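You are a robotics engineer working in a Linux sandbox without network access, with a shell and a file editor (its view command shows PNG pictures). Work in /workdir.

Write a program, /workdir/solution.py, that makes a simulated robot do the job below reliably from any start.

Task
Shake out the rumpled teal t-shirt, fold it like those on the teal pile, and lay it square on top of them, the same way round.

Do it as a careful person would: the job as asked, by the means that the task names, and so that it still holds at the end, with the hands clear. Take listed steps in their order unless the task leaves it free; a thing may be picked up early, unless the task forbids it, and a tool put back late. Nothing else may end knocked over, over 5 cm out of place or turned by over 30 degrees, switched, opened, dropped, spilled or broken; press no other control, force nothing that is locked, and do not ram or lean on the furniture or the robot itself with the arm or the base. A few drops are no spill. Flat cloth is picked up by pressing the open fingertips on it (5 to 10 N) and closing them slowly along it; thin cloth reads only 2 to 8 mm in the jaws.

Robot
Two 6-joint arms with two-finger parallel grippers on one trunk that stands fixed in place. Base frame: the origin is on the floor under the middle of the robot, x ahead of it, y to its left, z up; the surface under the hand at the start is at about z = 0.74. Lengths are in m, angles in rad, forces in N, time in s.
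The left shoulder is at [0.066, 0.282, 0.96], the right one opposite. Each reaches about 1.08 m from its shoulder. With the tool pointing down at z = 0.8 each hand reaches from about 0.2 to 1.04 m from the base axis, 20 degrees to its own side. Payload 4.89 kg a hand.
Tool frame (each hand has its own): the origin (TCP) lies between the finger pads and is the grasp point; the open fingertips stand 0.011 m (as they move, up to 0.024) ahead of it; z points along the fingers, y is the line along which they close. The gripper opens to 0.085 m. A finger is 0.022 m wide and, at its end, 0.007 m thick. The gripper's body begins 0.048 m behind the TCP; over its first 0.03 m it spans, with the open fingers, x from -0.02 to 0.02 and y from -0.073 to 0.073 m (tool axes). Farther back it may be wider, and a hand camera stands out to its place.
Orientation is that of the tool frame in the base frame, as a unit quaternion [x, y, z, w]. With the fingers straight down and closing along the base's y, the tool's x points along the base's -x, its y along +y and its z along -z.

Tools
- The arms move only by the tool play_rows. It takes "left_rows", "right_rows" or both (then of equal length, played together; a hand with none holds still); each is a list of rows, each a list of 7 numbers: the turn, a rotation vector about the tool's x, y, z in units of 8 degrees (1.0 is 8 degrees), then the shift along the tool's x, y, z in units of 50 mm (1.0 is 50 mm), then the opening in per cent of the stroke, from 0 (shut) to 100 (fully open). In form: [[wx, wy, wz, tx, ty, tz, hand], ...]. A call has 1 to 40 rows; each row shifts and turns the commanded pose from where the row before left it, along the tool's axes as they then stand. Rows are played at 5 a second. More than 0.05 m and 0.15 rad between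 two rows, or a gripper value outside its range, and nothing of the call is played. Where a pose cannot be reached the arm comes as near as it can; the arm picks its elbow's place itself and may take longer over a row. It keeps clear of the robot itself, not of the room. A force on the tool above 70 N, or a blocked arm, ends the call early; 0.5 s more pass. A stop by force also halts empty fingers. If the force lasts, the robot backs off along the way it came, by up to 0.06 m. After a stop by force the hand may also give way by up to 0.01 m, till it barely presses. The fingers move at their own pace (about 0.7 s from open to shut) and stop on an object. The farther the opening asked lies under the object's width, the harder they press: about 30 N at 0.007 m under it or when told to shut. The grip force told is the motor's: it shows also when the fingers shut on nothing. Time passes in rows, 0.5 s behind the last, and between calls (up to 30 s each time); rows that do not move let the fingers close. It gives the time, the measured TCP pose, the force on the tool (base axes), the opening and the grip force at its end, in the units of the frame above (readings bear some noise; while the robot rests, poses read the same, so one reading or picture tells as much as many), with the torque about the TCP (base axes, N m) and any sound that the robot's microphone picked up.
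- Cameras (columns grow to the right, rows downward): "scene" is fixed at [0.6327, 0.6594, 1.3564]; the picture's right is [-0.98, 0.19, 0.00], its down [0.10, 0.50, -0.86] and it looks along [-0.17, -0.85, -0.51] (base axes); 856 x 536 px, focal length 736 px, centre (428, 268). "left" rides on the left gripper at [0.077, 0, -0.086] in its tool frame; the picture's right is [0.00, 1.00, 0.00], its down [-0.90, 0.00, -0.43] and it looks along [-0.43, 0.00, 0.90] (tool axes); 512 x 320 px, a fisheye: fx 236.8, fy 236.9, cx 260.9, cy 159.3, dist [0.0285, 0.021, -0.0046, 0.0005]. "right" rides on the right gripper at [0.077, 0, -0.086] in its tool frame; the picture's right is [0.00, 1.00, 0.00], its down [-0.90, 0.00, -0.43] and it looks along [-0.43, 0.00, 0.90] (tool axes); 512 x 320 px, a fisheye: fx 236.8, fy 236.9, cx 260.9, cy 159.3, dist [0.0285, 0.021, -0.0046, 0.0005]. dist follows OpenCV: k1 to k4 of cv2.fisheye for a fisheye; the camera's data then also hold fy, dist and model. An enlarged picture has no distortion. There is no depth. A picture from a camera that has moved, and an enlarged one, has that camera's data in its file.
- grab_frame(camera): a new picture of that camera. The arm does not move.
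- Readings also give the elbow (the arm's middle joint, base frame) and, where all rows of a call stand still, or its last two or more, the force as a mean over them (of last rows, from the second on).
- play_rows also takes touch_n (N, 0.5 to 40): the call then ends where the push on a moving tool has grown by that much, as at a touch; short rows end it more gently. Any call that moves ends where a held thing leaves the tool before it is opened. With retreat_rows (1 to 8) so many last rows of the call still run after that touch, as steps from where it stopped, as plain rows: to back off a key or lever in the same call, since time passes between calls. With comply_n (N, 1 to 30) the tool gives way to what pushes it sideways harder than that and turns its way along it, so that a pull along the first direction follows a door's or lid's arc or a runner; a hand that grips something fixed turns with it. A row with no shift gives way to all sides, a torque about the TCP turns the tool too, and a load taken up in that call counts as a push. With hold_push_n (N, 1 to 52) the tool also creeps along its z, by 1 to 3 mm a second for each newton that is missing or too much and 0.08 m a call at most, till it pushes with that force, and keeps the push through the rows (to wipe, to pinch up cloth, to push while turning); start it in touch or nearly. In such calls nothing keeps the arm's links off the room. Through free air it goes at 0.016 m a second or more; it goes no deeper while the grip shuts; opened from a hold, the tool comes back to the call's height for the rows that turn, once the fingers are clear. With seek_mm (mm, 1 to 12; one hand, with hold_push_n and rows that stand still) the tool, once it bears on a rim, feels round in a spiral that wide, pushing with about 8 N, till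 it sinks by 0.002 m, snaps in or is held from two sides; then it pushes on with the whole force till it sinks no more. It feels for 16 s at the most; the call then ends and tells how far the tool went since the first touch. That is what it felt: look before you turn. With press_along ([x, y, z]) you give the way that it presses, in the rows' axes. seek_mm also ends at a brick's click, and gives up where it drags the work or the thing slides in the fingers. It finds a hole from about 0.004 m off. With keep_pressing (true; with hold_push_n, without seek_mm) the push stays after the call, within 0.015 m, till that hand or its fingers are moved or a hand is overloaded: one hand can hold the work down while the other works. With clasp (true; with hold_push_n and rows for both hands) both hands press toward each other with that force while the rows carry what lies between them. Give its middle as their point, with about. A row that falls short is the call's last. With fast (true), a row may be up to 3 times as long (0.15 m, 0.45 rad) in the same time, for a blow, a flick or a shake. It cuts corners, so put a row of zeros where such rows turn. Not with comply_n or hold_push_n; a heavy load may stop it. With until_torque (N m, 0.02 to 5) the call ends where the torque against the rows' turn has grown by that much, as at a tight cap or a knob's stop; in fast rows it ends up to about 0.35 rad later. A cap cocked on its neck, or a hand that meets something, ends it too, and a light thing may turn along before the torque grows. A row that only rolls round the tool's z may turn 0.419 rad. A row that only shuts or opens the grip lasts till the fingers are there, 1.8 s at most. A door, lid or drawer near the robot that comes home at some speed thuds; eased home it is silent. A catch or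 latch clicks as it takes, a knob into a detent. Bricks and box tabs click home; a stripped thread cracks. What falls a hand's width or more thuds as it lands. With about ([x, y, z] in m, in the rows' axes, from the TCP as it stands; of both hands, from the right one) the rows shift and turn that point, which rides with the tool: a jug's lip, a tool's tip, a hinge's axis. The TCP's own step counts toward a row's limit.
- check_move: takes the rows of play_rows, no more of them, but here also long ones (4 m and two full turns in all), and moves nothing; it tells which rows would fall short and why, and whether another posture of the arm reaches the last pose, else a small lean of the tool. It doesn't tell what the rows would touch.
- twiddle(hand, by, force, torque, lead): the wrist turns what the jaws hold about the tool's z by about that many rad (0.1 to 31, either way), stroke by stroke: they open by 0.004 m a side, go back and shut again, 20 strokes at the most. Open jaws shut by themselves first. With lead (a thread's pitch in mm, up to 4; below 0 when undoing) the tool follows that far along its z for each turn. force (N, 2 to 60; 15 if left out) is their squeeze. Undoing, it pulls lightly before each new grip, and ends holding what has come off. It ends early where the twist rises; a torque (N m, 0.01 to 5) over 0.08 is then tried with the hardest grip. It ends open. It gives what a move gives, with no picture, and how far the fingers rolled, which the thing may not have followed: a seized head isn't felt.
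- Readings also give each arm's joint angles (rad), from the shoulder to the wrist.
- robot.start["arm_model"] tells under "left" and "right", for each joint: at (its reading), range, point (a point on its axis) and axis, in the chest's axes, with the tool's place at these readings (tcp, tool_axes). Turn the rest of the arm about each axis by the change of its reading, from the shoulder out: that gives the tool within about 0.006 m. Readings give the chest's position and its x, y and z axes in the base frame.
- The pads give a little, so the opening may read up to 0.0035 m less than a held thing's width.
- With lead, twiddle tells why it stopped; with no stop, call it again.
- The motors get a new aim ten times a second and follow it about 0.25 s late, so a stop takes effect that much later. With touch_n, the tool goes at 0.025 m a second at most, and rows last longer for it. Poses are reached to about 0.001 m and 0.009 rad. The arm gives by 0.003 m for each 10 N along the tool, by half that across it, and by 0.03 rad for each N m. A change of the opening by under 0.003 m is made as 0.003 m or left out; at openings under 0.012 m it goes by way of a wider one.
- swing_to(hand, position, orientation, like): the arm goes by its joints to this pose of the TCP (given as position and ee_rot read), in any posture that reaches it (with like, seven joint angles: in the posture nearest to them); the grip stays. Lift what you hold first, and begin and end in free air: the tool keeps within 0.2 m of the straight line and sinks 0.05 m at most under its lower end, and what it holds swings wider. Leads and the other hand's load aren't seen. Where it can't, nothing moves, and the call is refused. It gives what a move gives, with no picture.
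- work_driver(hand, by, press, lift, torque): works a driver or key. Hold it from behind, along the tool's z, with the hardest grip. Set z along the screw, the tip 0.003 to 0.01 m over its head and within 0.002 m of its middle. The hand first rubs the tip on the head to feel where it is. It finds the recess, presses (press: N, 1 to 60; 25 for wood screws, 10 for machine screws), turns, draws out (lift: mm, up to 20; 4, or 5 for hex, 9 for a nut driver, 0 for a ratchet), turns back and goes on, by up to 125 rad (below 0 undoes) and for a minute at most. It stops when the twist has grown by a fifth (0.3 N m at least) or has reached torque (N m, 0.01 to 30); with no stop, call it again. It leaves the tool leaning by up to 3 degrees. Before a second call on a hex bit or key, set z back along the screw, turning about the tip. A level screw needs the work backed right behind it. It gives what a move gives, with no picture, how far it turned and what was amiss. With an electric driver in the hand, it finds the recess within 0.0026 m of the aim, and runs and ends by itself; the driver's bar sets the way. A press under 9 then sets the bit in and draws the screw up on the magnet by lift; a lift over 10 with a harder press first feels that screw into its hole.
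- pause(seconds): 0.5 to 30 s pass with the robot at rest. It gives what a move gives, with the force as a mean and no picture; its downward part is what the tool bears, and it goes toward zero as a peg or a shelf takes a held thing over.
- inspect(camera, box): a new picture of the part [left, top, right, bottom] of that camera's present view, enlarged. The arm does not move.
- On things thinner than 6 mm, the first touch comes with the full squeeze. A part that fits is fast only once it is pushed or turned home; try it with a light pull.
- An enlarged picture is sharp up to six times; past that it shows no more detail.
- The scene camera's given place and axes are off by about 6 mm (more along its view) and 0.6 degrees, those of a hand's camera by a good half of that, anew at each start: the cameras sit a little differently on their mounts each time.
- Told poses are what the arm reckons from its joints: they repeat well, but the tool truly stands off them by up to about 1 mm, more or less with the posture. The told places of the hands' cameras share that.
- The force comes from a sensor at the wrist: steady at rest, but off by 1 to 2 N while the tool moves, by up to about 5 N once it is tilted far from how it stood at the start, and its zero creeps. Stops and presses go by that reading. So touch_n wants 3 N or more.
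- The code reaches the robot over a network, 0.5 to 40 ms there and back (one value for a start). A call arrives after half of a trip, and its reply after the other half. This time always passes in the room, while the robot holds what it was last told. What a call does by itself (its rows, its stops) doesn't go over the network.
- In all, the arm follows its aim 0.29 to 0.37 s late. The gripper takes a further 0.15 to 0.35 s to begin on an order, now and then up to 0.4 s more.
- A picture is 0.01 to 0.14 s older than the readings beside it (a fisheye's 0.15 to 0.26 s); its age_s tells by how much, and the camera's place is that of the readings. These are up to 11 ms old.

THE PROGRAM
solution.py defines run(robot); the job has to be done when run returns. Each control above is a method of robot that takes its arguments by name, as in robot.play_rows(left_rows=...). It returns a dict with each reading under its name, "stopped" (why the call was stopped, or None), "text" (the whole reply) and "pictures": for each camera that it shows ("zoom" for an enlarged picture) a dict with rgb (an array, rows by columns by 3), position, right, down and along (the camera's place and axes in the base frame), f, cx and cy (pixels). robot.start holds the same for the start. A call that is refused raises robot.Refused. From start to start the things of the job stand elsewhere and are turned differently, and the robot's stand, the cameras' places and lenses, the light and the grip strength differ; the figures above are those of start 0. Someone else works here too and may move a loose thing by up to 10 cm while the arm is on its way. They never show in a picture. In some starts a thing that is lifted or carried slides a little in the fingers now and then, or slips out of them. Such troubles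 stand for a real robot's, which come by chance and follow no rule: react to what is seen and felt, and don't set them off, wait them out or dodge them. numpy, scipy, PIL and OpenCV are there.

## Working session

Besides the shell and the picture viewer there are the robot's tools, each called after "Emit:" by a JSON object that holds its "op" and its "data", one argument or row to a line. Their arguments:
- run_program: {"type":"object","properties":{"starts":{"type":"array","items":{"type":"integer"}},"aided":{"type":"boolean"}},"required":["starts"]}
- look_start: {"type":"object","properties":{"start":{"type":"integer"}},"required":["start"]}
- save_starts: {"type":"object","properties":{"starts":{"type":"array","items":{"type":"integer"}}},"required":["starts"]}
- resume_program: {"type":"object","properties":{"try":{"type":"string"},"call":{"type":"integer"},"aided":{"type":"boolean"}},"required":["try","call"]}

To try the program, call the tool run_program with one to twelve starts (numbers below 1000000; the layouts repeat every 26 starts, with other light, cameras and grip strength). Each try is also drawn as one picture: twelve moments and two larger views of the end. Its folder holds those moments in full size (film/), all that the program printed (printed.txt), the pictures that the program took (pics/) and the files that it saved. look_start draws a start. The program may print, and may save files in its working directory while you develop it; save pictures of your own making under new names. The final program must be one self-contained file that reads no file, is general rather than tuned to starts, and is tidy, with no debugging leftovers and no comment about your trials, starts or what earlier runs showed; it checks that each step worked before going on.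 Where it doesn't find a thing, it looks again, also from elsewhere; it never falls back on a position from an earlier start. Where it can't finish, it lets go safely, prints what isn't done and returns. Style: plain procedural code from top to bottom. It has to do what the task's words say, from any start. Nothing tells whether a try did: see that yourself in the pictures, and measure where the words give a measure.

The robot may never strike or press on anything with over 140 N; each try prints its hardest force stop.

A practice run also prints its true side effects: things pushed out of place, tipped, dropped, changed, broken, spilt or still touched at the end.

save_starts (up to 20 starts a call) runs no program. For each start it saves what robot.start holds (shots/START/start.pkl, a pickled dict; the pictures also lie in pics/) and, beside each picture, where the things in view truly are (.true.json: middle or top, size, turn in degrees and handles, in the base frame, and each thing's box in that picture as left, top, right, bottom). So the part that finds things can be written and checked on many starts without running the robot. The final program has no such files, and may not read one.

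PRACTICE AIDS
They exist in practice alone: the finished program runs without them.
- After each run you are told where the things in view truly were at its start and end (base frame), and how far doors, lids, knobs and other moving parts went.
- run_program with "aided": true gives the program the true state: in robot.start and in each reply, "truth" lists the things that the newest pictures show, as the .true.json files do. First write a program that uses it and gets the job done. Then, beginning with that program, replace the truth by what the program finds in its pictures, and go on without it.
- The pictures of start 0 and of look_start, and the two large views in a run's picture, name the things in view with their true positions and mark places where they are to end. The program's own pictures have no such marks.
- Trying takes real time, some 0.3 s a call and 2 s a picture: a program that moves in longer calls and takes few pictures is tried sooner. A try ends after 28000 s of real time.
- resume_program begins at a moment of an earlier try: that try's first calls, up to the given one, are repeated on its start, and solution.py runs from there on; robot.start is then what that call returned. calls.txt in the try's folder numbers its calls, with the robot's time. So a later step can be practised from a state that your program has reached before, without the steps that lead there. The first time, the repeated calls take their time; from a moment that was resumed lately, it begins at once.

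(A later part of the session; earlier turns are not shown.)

View /workdir/tmp/m1.png

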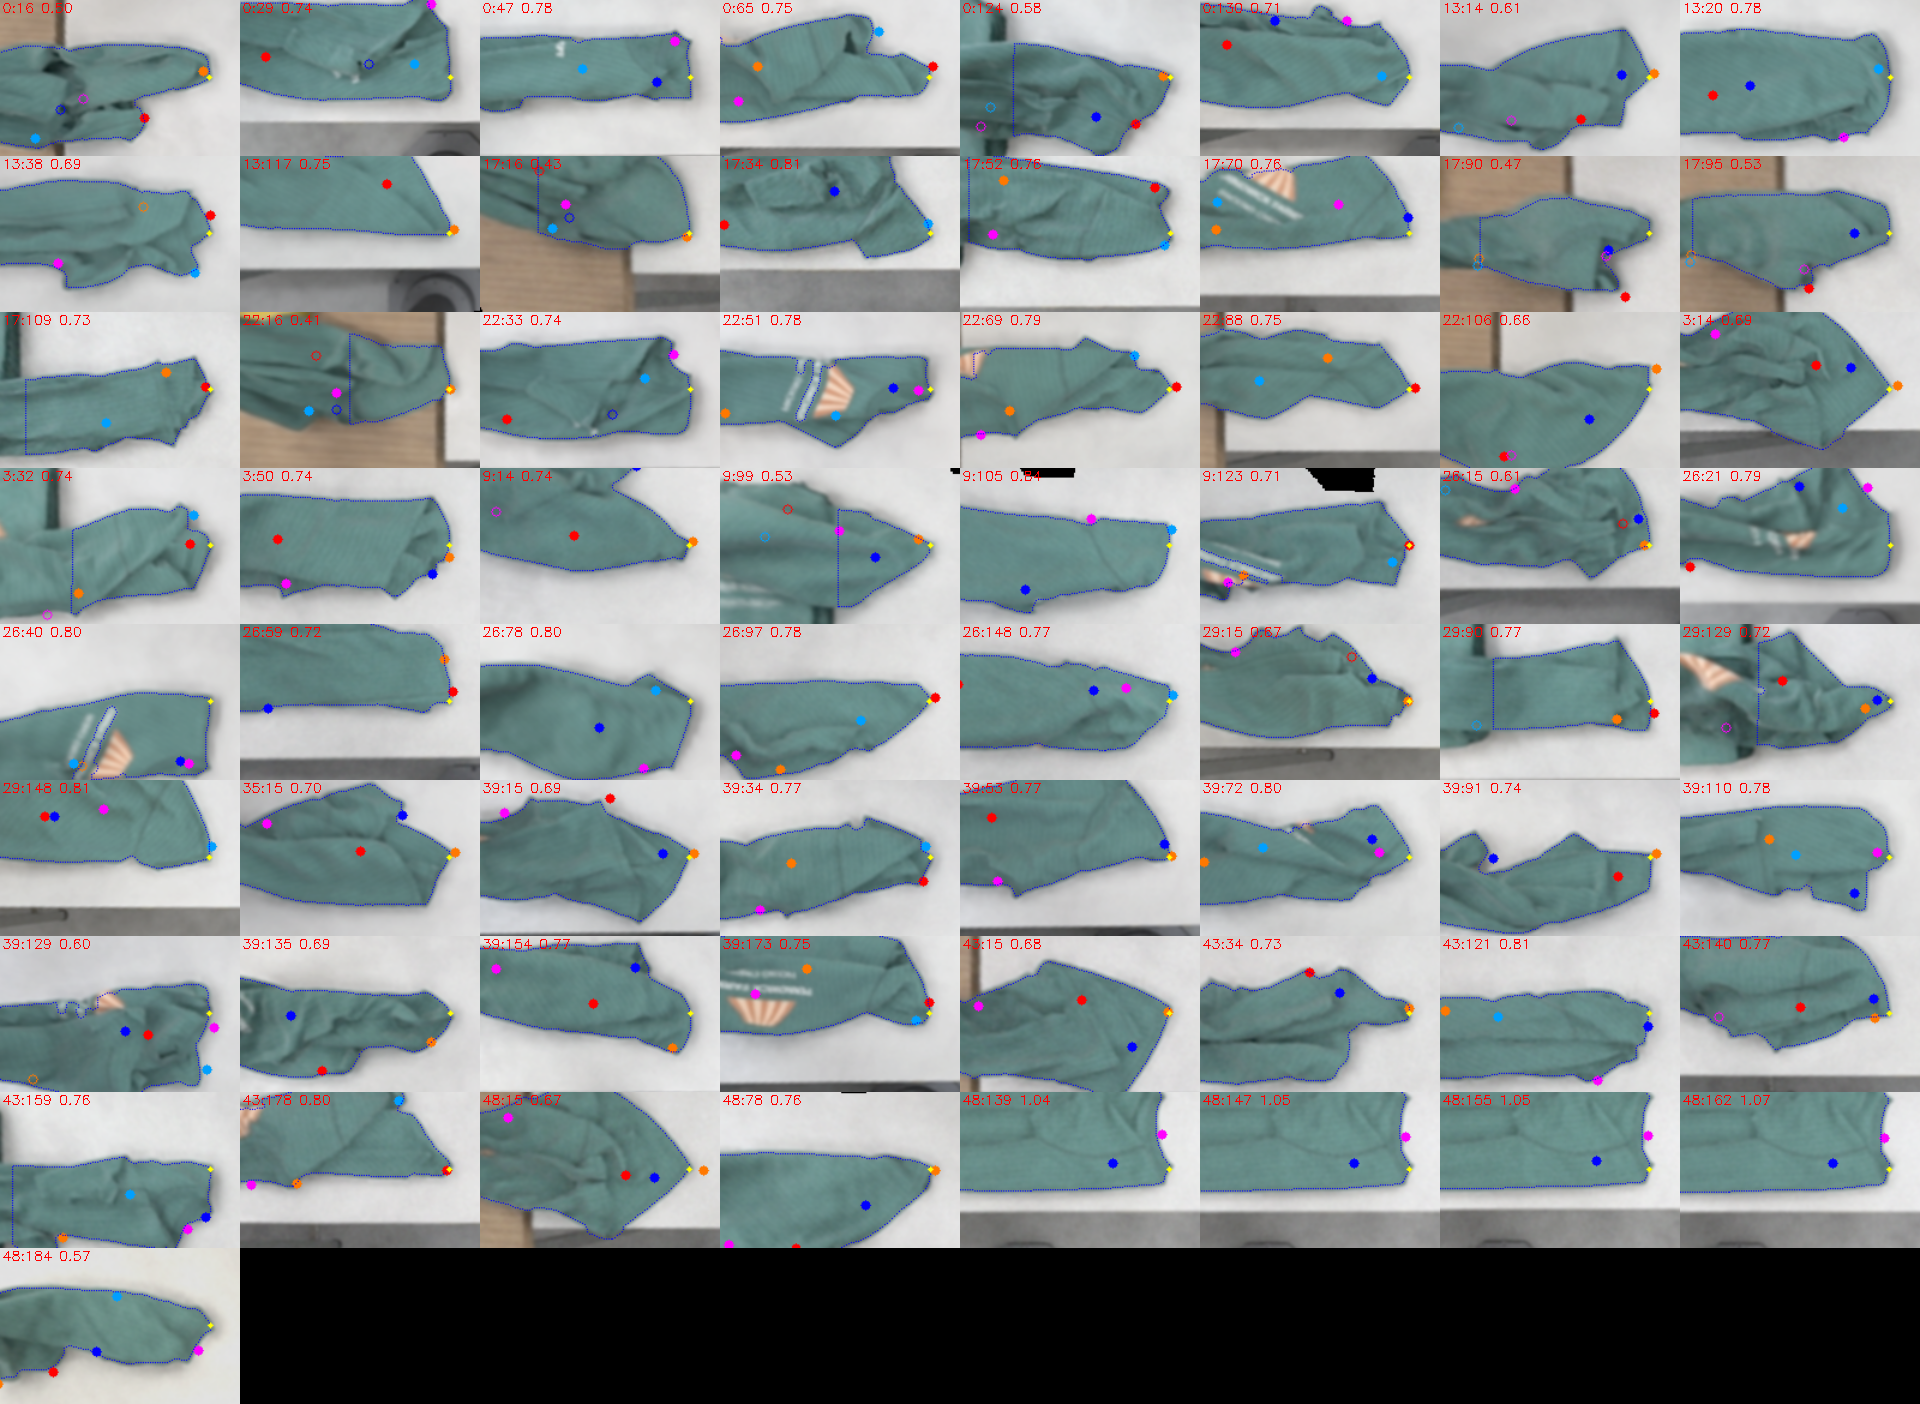

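```bash
cd /workdir; cat new/a_base.py new/b_see.py
```

```text
"""Shake out a rumpled t-shirt, fold it like those on the pile and lay it square on top of them.

The shirt is hung by its corners, its shoulders and its sides until it lies flat. Its sides are
folded in and its collar half is folded over. Only one hand reaches the pile where it stands, so
the pile is slid up to the folded shirt, both hands draw the shirt onto it, and it is slid back.

A frame is (x, y, angle) on the table; its u runs across a shirt and its v from collar to hem.
"""
from contextlib import suppress

import cv2
import numpy as np
from scipy.ndimage import gaussian_filter1d
from scipy.spatial import cKDTree
from scipy.spatial.transform import Rotation

HANDS = ("left", "right")
SIDE = {"left": 1, "right": -1}
OTHER = {"left": "right", "right": "left"}
STROKE = 0.085
SHUT_TIP = 0.024

TOP = 0.74
PILE_TOP = TOP + 0.039
TABLE_DEPTH = 0.70

LENGTH = 0.675
HALF_BODY = 0.228
HALF_FOLDED = 0.137
FOLDED_LENGTH = 0.35
LEEWAY = 0.018
NECK = [(0.02, 0.02), (0.05, 0.012), (0.075, 0)]
OPEN_SIDE = [(0.212, 0.062), (0.365, 0.161), (0.282, 0.286), (HALF_BODY, 0.26), (HALF_BODY, LENGTH)]
FOLDED_SIDE = [(HALF_FOLDED, 0.031), (HALF_FOLDED, LENGTH)]

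CELL = 0.0025
MAP_ORIGIN = np.array([0.0, -1.1])
MAP_X, MAP_Y = np.meshgrid(np.arange(0.0, 1.3, CELL), np.arange(-1.1, 0.95, CELL), indexing="ij")

now = {}
table = {}


# ---------------------------------------------------------------- plane geometry

def unit(v):
    return np.asarray(v, float) / (np.linalg.norm(v) + 1e-12)


def at(xy, z):
    return np.array([xy[0], xy[1], z])


def angle_of(v):
    return np.degrees(np.arctan2(v[1], v[0]))


def wrapped(degrees):
    return (degrees + 180) % 360 - 180


def axes(frame):
    """The frame's u and v directions, as rows."""
    c, s = np.cos(frame[2]), np.sin(frame[2])
    return np.array([[c, s], [-s, c]])


def place(frame, uv):
    return np.asarray(uv, float) @ axes(frame) + frame[:2]


def local(frame, xy):
    return (np.asarray(xy, float) - frame[:2]) @ axes(frame).T


# ---------------------------------------------------------------- the arms

def pose(hand):
    reading = now["reading"]
    return np.array(reading[hand + "_position"]), Rotation.from_quat(reading[hand + "_ee_rot"])


def fingertips(hand):
    position, rotation = pose(hand)
    return position + rotation.apply([0, 0, SHUT_TIP])


def finger_lead(width):
    """How far the fingertips stand ahead of the TCP at this opening."""
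    return SHUT_TIP - 0.057 + np.sqrt(0.057 ** 2 - (width / 2 - 0.006) ** 2)


def holds(hand):
    return now["opening"][hand] == 0 and now["reading"][hand + "_width"] > 0.0006


def aim(azimuth=0, tilt=0, yaw=0):
    """The tool pointing down, turned by yaw about the vertical and then tilted toward the azimuth."""
    a = np.radians(azimuth)
    lean = Rotation.from_rotvec(np.radians(tilt) * np.array([np.sin(a), -np.cos(a), 0]))
    return lean * Rotation.from_euler("z", yaw, degrees=True) * Rotation.from_quat([0, 1, 0, 0])


def yaw_of(hand):
    rotation = pose(hand)[1]
    z = rotation.apply([0, 0, 1])
    upright = Rotation.from_rotvec(unit(np.cross(z, [0, 0, -1])) * np.arccos(np.clip(-z[2], -1, 1)))
    return wrapped(angle_of((upright * rotation).apply([0, 1, 0])) - 90)


def shoulder_of(hand):
    return np.array([0.06, 0.42 * SIDE[hand], 0.96])


def bearing(hand, xy):
    return angle_of(np.asarray(xy)[:2] - shoulder_of(hand)[:2])


def joints(hand, position, rotation):
    """The arm's joints from the TCP to the shoulder, and how squarely the wrist stands (0 to 1)."""
    shoulder, z = shoulder_of(hand), rotation.apply([0, 0, 1])
    wrist = position - 0.242 * z
    out = wrist - shoulder
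    swing = np.arctan2(out[1], out[0]) + SIDE[hand] * np.arcsin(min(1, 0.134 / np.hypot(out[0], out[1])))
    normal = np.array([-np.sin(swing), np.cos(swing), 0])
    link, offset = np.cross(z, normal), 0.134 * SIDE[hand] * normal
    inner = wrist - 0.1 * unit(link)
    line = inner + offset - shoulder
    span = np.linalg.norm(line)
    along = np.clip((span ** 2 + 0.425 ** 2 - 0.392 ** 2) / (2 * span), 0, 0.425)
    elbow = shoulder + (along * line + np.sqrt(0.425 ** 2 - along ** 2) * np.cross(line, normal)) / span
    chain = [position, wrist, inner, inner + offset, elbow, elbow - offset, shoulder - offset]
    return np.array(chain), np.linalg.norm(link)


def fits(hand, position, rotation, stretch=0.80):
    """Whether the arm reaches this pose with the hand clear of the table, the wall and the trunk."""
    chain, squareness = joints(hand, position, rotation)
    shoulder = shoulder_of(hand)
    body = position + rotation.apply([[0, 0, -0.06], [0, 0, -0.3], [0.04, 0, -0.086]])
    rim = position + rotation.apply([[0.11, 0.025, -0.065], [0.11, -0.025, -0.065], [0, 0.07, -0.05],
                                     [0, -0.07, -0.05], [-0.08, 0, -0.13]])
    return (0.24 < np.linalg.norm(chain[3] - shoulder) < stretch and squareness > 0.35
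            and np.linalg.norm(chain[1, :2] - shoulder[:2]) > 0.19
            and rotation.apply([1, 0, 0]) @ unit(chain[1] - chain[2]) < 0.87
            and body[:, 0].max() < table["far"] - 0.135
            and rim[:, 2].min() > TOP + 0.008 and rim[np.argmin(rim[:, 2]), 0] > 0.15)


def skeleton(hand, position, rotation):
    chain = joints(hand, position, rotation)[0]
    links = chain[:-1] + np.linspace(0, 1, 7)[:, None, None] * np.diff(chain, axis=0)
    return np.vstack([links.reshape(-1, 3), position + rotation.apply([0.065, 0, -0.086])])


def arm_gap(a, b):
    return float(np.sqrt(((a[:, None] - b) ** 2).sum(-1).min()))


def cheapest(tries, pose_for):
    """The first few of the (cost, aim's arguments) for which pose_for gives a position."""
    found = []
    for cost, angles in sorted(tries):
        rotation = aim(*angles)
        position = pose_for(rotation)
        if position is not None:
            found.append((cost, position, rotation))
        if len(found) == 24:
            break
    return found


def choose(options):
    """Of each hand's (cost, position, rotation), the cheapest that leave room between the arms."""
    if not all(options.values()):
        raise RuntimeError("a place is out of reach")
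    if len(options) == 1:
        return {hand: found[0][1:] for hand, found in options.items()}
    left, right = ([(cost, (p, r), skeleton(hand, p, r)) for cost, p, r in options[hand]] for hand in HANDS)
    a, b = min(((a, b) for a in left for b in right),
               key=lambda pair: pair[0][0] + pair[1][0] + 2000 * max(0, 0.17 - arm_gap(pair[0][2], pair[1][2])))
    if arm_gap(a[2], b[2]) < 0.13:
        raise RuntimeError("the arms are in each other's way")
    return {"left": a[1], "right": b[1]}


def carry_options(hand, tip, yaw, azimuth, tilt, spare=0):
    """Poses with the shut fingertips at this point and room to shift on by `spare`, by how far they
    point from the way asked."""
    def pose_for(rotation):
        position = tip - rotation.apply([0, 0, SHUT_TIP])
        return position if fits(hand, position, rotation) and fits(hand, position + spare, rotation, 0.815) else None

    wish = np.radians(tilt)
    tries = [(0, (azimuth, tilt, yaw)), (abs(tilt), (0, 0, yaw))]
    for swerve in range(-180, 180, 15):
        for lean in np.radians(range(10, 101, 10)):
            nearness = np.cos(lean) * np.cos(wish) + np.sin(lean) * np.sin(wish) * np.cos(np.radians(swerve))
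            tries.append((np.degrees(np.arccos(min(1, nearness))), (azimuth + swerve, np.degrees(lean), yaw)))
    return cheapest(tries, pose_for)


def carry(tips, yaws, azimuth, tilt, spare=0, **pace):
    """A leg that takes the shut fingertips to these points, tilted toward the azimuth where the arms allow."""
    poses = choose({hand: carry_options(hand, tip, yaws[hand], azimuth, tilt, spare) for hand, tip in tips.items()})
    return dict({hand: (*poses[hand], 0) for hand in tips}, **pace)


def shifted(shifts, opening=None, **pace):
    """A leg that shifts the hands from where they stand now."""
    return dict({hand: (pose(hand)[0] + shift, None, opening) for hand, shift in shifts.items()}, **pace)


def move(*legs, **options):
    """Play the legs. Each gives hands their (position, rotation, opening), with None for a part that
    stays, and may ask for a least number of "rows" or a longest "step"."""
    poses = {hand: pose(hand) for hand in HANDS if any(hand in leg for leg in legs)}
    rows = {hand: [] for hand in poses}
    pace = 2.9 if options.get("fast") else 0.97
    for leg in legs:
        count, changes = leg.get("rows", 1), {}
        for hand, (position, rotation) in poses.items():
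            goal, heading, opening = leg.get(hand, (None, None, None))
            shift = np.zeros(3) if goal is None else goal - position
            spin = np.zeros(3) if heading is None else (rotation.inv() * heading).as_rotvec()
            now["opening"][hand] = now["opening"][hand] if opening is None else opening
            count = max(count, np.linalg.norm(shift) / leg.get("step", 0.05 * pace), np.linalg.norm(spin) / (0.15 * pace))
            changes[hand] = shift, spin
        count = int(np.ceil(count))
        for hand, (shift, spin) in changes.items():
            position, rotation = poses[hand]
            for i in range(count):
                step = (rotation * Rotation.from_rotvec(spin * i / count)).inv().apply(shift / count)
                rows[hand].append([float(a) for a in (*np.degrees(spin / count) / 8, *step / 0.05, now["opening"][hand])])
            poses[hand] = position + shift, rotation * Rotation.from_rotvec(spin)
    for first in range(0, max(map(len, rows.values())), 40):
        part = {hand + "_rows": played[first:first + 40] for hand, played in rows.items()}
        now["reading"] = now["robot"].play_rows(**part, **options)
        if now["reading"]["stopped"] and "touch_n" in options:
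            return
        if now["reading"]["stopped"]:
            raise RuntimeError(now["reading"]["stopped"])
    if any(np.linalg.norm(pose(hand)[0] - goal) > 0.06 for hand, (goal, _) in poses.items()):
        raise RuntimeError("a hand fell short of its place")


# ---------------------------------------------------------------- seeing

def cell(xy):
    index = np.rint((np.asarray(xy)[:2] - MAP_ORIGIN) / CELL).astype(int)
    return tuple(np.clip(index, 0, np.array(MAP_X.shape) - 1))


def spot(index):
    return np.asarray(index, float) * CELL + MAP_ORIGIN


def disc(radius):
    return cv2.getStructuringElement(cv2.MORPH_ELLIPSE, (2 * round(radius / CELL) + 1,) * 2)


def project(picture, points):
    """The pixels of a hand's fisheye camera that show these points."""
    offset = np.asarray(points, np.float32) - np.float32(picture["position"])
    x, y, z = (offset @ np.float32(picture[axis]) for axis in ("right", "down", "along"))
    radius = np.hypot(x, y) + 1e-9
    angle = np.arctan2(radius, z)
    k, square = np.float32(picture["dist"]), angle * angle
    bent = angle * (1 + square * (k[0] + square * (k[1] + square * (k[2] + square * k[3]))))
    scale = np.where(angle < 1.12, bent / radius, 1e6)
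    return np.float32(picture["cx"] + picture["f"] * scale * x), np.float32(picture["cy"] + picture["fy"] * scale * y)


def unhidden(picture, hand):
    """The pixels that the hand's own gripper does not cover."""
    position, rotation = pose(hand)
    width = now["reading"][hand + "_width"]
    boxes = [((-0.024, 0.024), (-0.078, 0.078), (-0.085, -0.043))]
    for s in (-1, 1):
        boxes.append(((-0.014, 0.014), (s * (width / 2 - 0.003), s * (width / 2 + 0.012)), (-0.03, finger_lead(width) + 0.003)))
        boxes.append(((-0.018, 0.018), (s * (width / 2 - 0.006), s * (width / 2 + 0.03)), (-0.05, finger_lead(width) - 0.034)))
    free = np.zeros(picture["rgb"].shape[:2], np.uint8)
    free[1:-1, 1:-1] = 1
    for box in boxes:
        grid = np.stack(np.meshgrid(*[np.linspace(*span, 4) for span in box]), -1).reshape(-1, 3)
        pixels = np.stack(project(picture, position + rotation.apply(grid)), -1)
        pixels = pixels[np.abs(pixels).max(1) < 5000]
        if len(pixels) > 2:
            cv2.fillConvexPoly(free, cv2.convexHull(np.int32(pixels)), 0)
    return free


def plane_view(picture, hand, z=TOP + 0.004):
    """The picture as a map of the plane at height z, with its colours set against the table's white."""
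    columns, rows = project(picture, np.stack([MAP_X, MAP_Y, np.full_like(MAP_X, z)], -1))
    seen = cv2.remap(unhidden(picture, hand), columns, rows, cv2.INTER_NEAREST) > 0
    rgb = cv2.blur(cv2.remap(picture["rgb"], columns, rows, cv2.INTER_LINEAR), (3, 3)).astype(np.float32) + 3
    top = seen & (MAP_X > table["near"] + 0.03) & (MAP_X < table["far"] - 0.05) & (np.abs(MAP_Y - table["mid"]) < 0.45)
    samples = rgb[top if top.sum() > 500 else seen]
    rgb /= np.median(samples[samples.min(1) >= np.percentile(samples.min(1), 80)], 0)
    r, g, b = np.moveaxis(rgb, -1, 0)
    teal = seen & (g - r > 0.11 * (g + r)) & (b < 1.12 * g)
    distance = np.hypot(MAP_X - picture["position"][0], MAP_Y - picture["position"][1])
    return {"picture": picture, "hand": hand, "seen": seen, "rgb": rgb, "teal": teal,
            "pale": seen & ~teal & (r + g + b > 1.3), "orange": seen & (r > 1.3 * b) & (r > 0.55),
            "weight": np.float32(1 / (1 + (distance / 0.6) ** 2))}


def take_views(hands=HANDS):
    return [plane_view(now["robot"].grab_frame(camera=hand)["pictures"][hand], hand) for hand in hands]


def blobs(mask, least):
    """The mask's parts of more than this area, with their holes filled, the largest first."""
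    mask = cv2.morphologyEx(np.uint8(mask), cv2.MORPH_OPEN, np.ones((3, 3), np.uint8))
    mask = cv2.morphologyEx(mask, cv2.MORPH_CLOSE, disc(0.005))
    contours = sorted(cv2.findContours(mask, cv2.RETR_EXTERNAL, cv2.CHAIN_APPROX_NONE)[0], key=cv2.contourArea)
    return [cv2.drawContours(np.zeros_like(mask), [contour], 0, 1, -1)
            for contour in contours[::-1] if cv2.contourArea(contour) * CELL ** 2 > least]


def outline(mask):
    return spot(max(cv2.findContours(mask, cv2.RETR_EXTERNAL, cv2.CHAIN_APPROX_NONE)[0], key=len)[:, 0, ::-1])


def edge(mask, point, inward, reach=0.06):
    """Where the mask begins on the line through this point."""
    for t in np.arange(-reach, reach, CELL / 2):
        if mask[cell(point + t * inward)]:
            return point + t * inward
    raise RuntimeError("the cloth's edge is not where it was expected")


def area(mask):
    return mask.sum() * CELL ** 2


def along_rim(rim, corner, distance, way):
    """The point of the rim that lies this far from the corner, on the side this way."""
    out = rim - corner
    return rim[np.argmax(out @ way - 5 * np.abs(np.linalg.norm(out, axis=1) - distance))]


def way_in(mask, point):
    inside = spot(np.argwhere(mask))
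    return unit(inside[np.linalg.norm(inside - point, axis=1) < 0.05].mean(0) - point)


def pattern(near_side, far_side):
    """The outline of a shirt in its frame, with its sides at negative and positive u as given."""
    return np.vstack([NECK + far_side, np.array(NECK + near_side)[::-1] * [-1, 1]])


def folded_pattern():
    """The outline of a folded shirt about its middle."""
    return np.minimum(pattern(FOLDED_SIDE, FOLDED_SIDE), [1, FOLDED_LENGTH]) - [0, FOLDED_LENGTH / 2]


def resample(polygon, step):
    """Evenly spaced points of a closed line, and its outward normals there."""
    polygon = np.vstack([polygon, polygon[:1]])
    run = np.r_[0, np.cumsum(np.linalg.norm(np.diff(polygon, axis=0), axis=1))]
    points = np.stack([np.interp(np.arange(0, run[-1] - step / 2, step), run, column) for column in polygon.T], 1)
    normals = (np.roll(points, -1, 0) - np.roll(points, 1, 0))[:, ::-1] * [1, -1]
    return points, np.sign(np.sum(points * normals)) * normals / np.linalg.norm(normals, axis=1)[:, None]


def fit(mask, shape):
    """Lay the shape on as much of the mask's outline as will match. Gives the shape's frame, points
    along the shape, and how well each of them is matched (0 to 1; nan beyond the table's edge)."""
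    rim, rim_normals = resample(gaussian_filter1d(outline(mask), 2, axis=0, mode="wrap"), 0.005)
    on_table = rim[:, 0] > table["near"] + 0.008
    if on_table.sum() < 30:
        raise RuntimeError("too little of the cloth is on the table")
    rim, rim_normals = (rim + CELL / 2 * rim_normals)[on_table], rim_normals[on_table]
    tree = cKDTree(np.c_[rim, 0.02 * rim_normals])
    points, normals = resample(shape, 0.01)
    middle = points.mean(0)
    weights = np.where((points[:, 1] < shape[:, 1].min() + 0.1) & (np.abs(points[:, 0]) < 0.16), 2.0, 1.0)

    guesses = []
    for angle in np.radians(np.arange(0, 360, 4)):
        turned = axes((0, 0, angle))
        i, j = np.nonzero(normals @ turned @ rim_normals[::2].T > 0.93)
        bins = np.int32((rim[::2][j] - (points[i] - middle) @ turned + [0.5, 1.6]) / 0.012)
        votes = np.bincount(bins[:, 0] * 270 + bins[:, 1], weights[i], 200 * 270).astype(float)
        votes = cv2.GaussianBlur(votes.reshape(200, 270), (3, 3), 0)
        peak = np.array(np.unravel_index(votes.argmax(), votes.shape))
        guesses.append((votes.max(), np.r_[(peak + 0.5) * 0.012 - [0.5, 1.6] - middle @ turned, angle]))

    results = []
    for _, frame in sorted(guesses, key=lambda guess: -guess[0])[:14]:
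        for reach in (0.025, 0.02, 0.014, 0.01, 0.01):
            placed = place(frame, points)
            distances, j = tree.query(np.c_[placed, 0.02 * normals @ axes(frame)])
            trust = weights * np.exp(-(distances / reach) ** 2)
            arms, n = placed - placed.mean(0), rim_normals[j]
            slopes = np.c_[n, arms[:, 0] * n[:, 1] - arms[:, 1] * n[:, 0]]
            change = np.linalg.solve(slopes.T @ (slopes * trust[:, None]) + np.diag([0.1, 0.1, 0.01]),
                                     slopes.T @ (trust * ((rim[j] - placed) * n).sum(1)))
            origin = place(np.r_[placed.mean(0) + change[:2], change[2]], frame[:2] - placed.mean(0))
            frame = np.r_[origin, frame[2] + change[2]]
        hits = np.exp(-(tree.query(np.c_[place(frame, points), 0.02 * normals @ axes(frame)])[0] / 0.014) ** 2)
        results.append((weights @ hits, frame, hits))
    _, frame, hits = max(results, key=lambda result: result[0])
    hits[place(frame, points)[:, 0] < table["near"] + 0.012] = np.nan
    return np.r_[frame[:2], np.radians(wrapped(np.degrees(frame[2])))], points, hits


def share(match, u_range=(-1, 1), v_range=(-1, 1)):
    """How well this part of a fitted shape is matched."""
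    _, points, hits = match
    u, v = points.T
    part = hits[(u > min(u_range)) & (u < max(u_range)) & (v > v_range[0]) & (v < v_range[1])]
    return float(np.nanmean(part)) if np.isfinite(part).any() else 0.5


def around_pile(margin):
    u, v = np.moveaxis(local(table["pile"], np.dstack([MAP_X, MAP_Y])), -1, 0)
    return (np.abs(u) < HALF_FOLDED + margin) & (np.abs(v) < FOLDED_LENGTH / 2 + 0.01 + margin)


def solid(mask):
    return sum(blobs(mask, 0.003), np.zeros(mask.shape, np.uint8))


def find_pile(view, zone=True):
    """The frame of the teal thing in this zone that is shaped like a folded shirt, or None."""
    above = plane_view(view["picture"], view["hand"], PILE_TOP - 0.01)
    footprint = solid(view["teal"]) & solid(above["teal"]) & zone
    best = max((fit(part, folded_pattern()) for part in blobs(footprint, 0.06)), key=share, default=None)
    return best[0] if best is not None and share(best) > 0.55 else None


def follow_pile(view):
    """Bring the pile's frame up to date, and tell whether it was seen."""
    frame = find_pile(view, around_pile(0.12))
    if frame is None or np.linalg.norm(frame[:2] - table["pile"][:2]) > 0.13:
        return False
    turned = (frame[2] - table["pile"][2] + np.pi / 2) % np.pi - np.pi / 2
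    table["pile"] = np.r_[frame[:2], table["pile"][2] + turned]
    return True


def first_drop(profile):
    """The index of the first marked fall in this profile."""
    fall = np.nan_to_num(np.convolve(profile.filled(np.nan), [-1, -1, -1, -1, 0, 1, 1, 1, 1], "valid"))
    first = np.argmax(fall >= 0.35 * fall.max())
    return 4 + first + int(np.argmax(fall[first:first + 6]))


def measure_table(views, pile):
    """Find the table's edges, going out from the pile's outline."""
    (i0, j0), (i1, j1) = cell(pile.min(0)), cell(pile.max(0) + [0, 0.5])
    hidden = [np.repeat((~view["seen"] | view["teal"])[..., None], 3, -1) for view in views]
    rgb = np.ma.mean(np.ma.array([view["rgb"] for view in views], mask=hidden), 0)
    near = i0 - first_drop(np.ma.median(rgb[max(0, i0 - 56):i0 + 1, j0:j1, 1], 1)[::-1])
    left = j1 + first_drop(np.ma.median(rgb[i0:i1, j1:j1 + 240, 2], 0))
    table["near"], table["left"] = spot((near, left))
    table["far"] = table["near"] + TABLE_DEPTH
    table["mid"] = (table["left"] + pile[:, 1].max()) / 2


def survey():
    """Find the table's edges and the pile."""
    for x, y in ((0.5, 0), (0.56, -0.15), (0.44, 0.15)):
        table.update(near=0.1, far=0.9, mid=y)
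        move({hand: (np.array([x, y + 0.25 * SIDE[hand], 1.3]), aim(0, -10), 100) for hand in HANDS}, fast=True)
        views = take_views()
        parts = blobs(views[0]["teal"] | views[1]["teal"], 0.03)
        if parts:
            measure_table(views, outline(max(parts, key=lambda part: share(fit(part, folded_pattern())))))
            move({hand: look_pose(hand, table["mid"] - 0.03 + 0.3 * SIDE[hand]) for hand in HANDS}, fast=True)
            table["pile"] = find_pile(take_views(["right"])[0])
            if table["pile"] is not None:
                return
    raise RuntimeError("the pile was not found")


def find_shirt(views):
    """The shirt's mask, or None."""
    teal, pale = (cv2.GaussianBlur(sum(view[kind] * view["weight"] for view in views), (0, 0), 1.6)
                  for kind in ("teal", "pale"))
    printed = np.any([view["orange"] for view in views], 0) & (MAP_Y < table["left"] - 0.02) & (MAP_X > table["near"] + 0.02)
    zone = ((MAP_X > table["near"] - 0.06) & (MAP_X < table["far"] + 0.02)
            & (MAP_Y < table["left"] + 0.2) & (MAP_Y > table["pile"][1] - 0.1) & ~around_pile(0.016))
    parts = blobs(((teal > pale + 0.03) | printed) & zone, 0.003)
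    return parts[0] if parts else None


def print_area(mask, views):
    inner = cv2.erode(mask, disc(0.02)) > 0
    return max(area(view["pale"] & inner) for view in views)


def look_pose(hand, y=None):
    """A pose high over the table from which the hand's camera takes in its whole depth."""
    y = table["mid"] + 0.22 * SIDE[hand] if y is None else y
    position = np.array([min(table["near"] + 0.2, 0.6), y, 1.32])
    for tilt in range(-10, 40, 2):
        rotation = aim(0, tilt)
        camera = position + rotation.apply([0.077, 0, -0.086])
        nearest = camera[0] + (camera[2] - TOP) * np.tan(np.radians(tilt - 11))
        if fits(hand, position, rotation) and nearest > table["near"] - 0.09:
            break
    return position, rotation, 100


def look():
    """Raise both hands and find the shirt, from other places too if need be."""
    for aside in (0, 0.15, -0.15):
        move({hand: look_pose(hand, table["mid"] + 0.22 * SIDE[hand] + aside) for hand in HANDS}, fast=True)
        views = take_views()
        follow_pile(views[1])
        mask = find_shirt(views)
        if mask is not None:
            return mask, views
    raise RuntimeError("the shirt was not found")


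def glance(hands):
    """The shirt's mask as these hands see it from where they are."""
    mask = find_shirt(take_views(hands))
    if mask is None:
        raise RuntimeError("the shirt is out of sight")
    return mask
```

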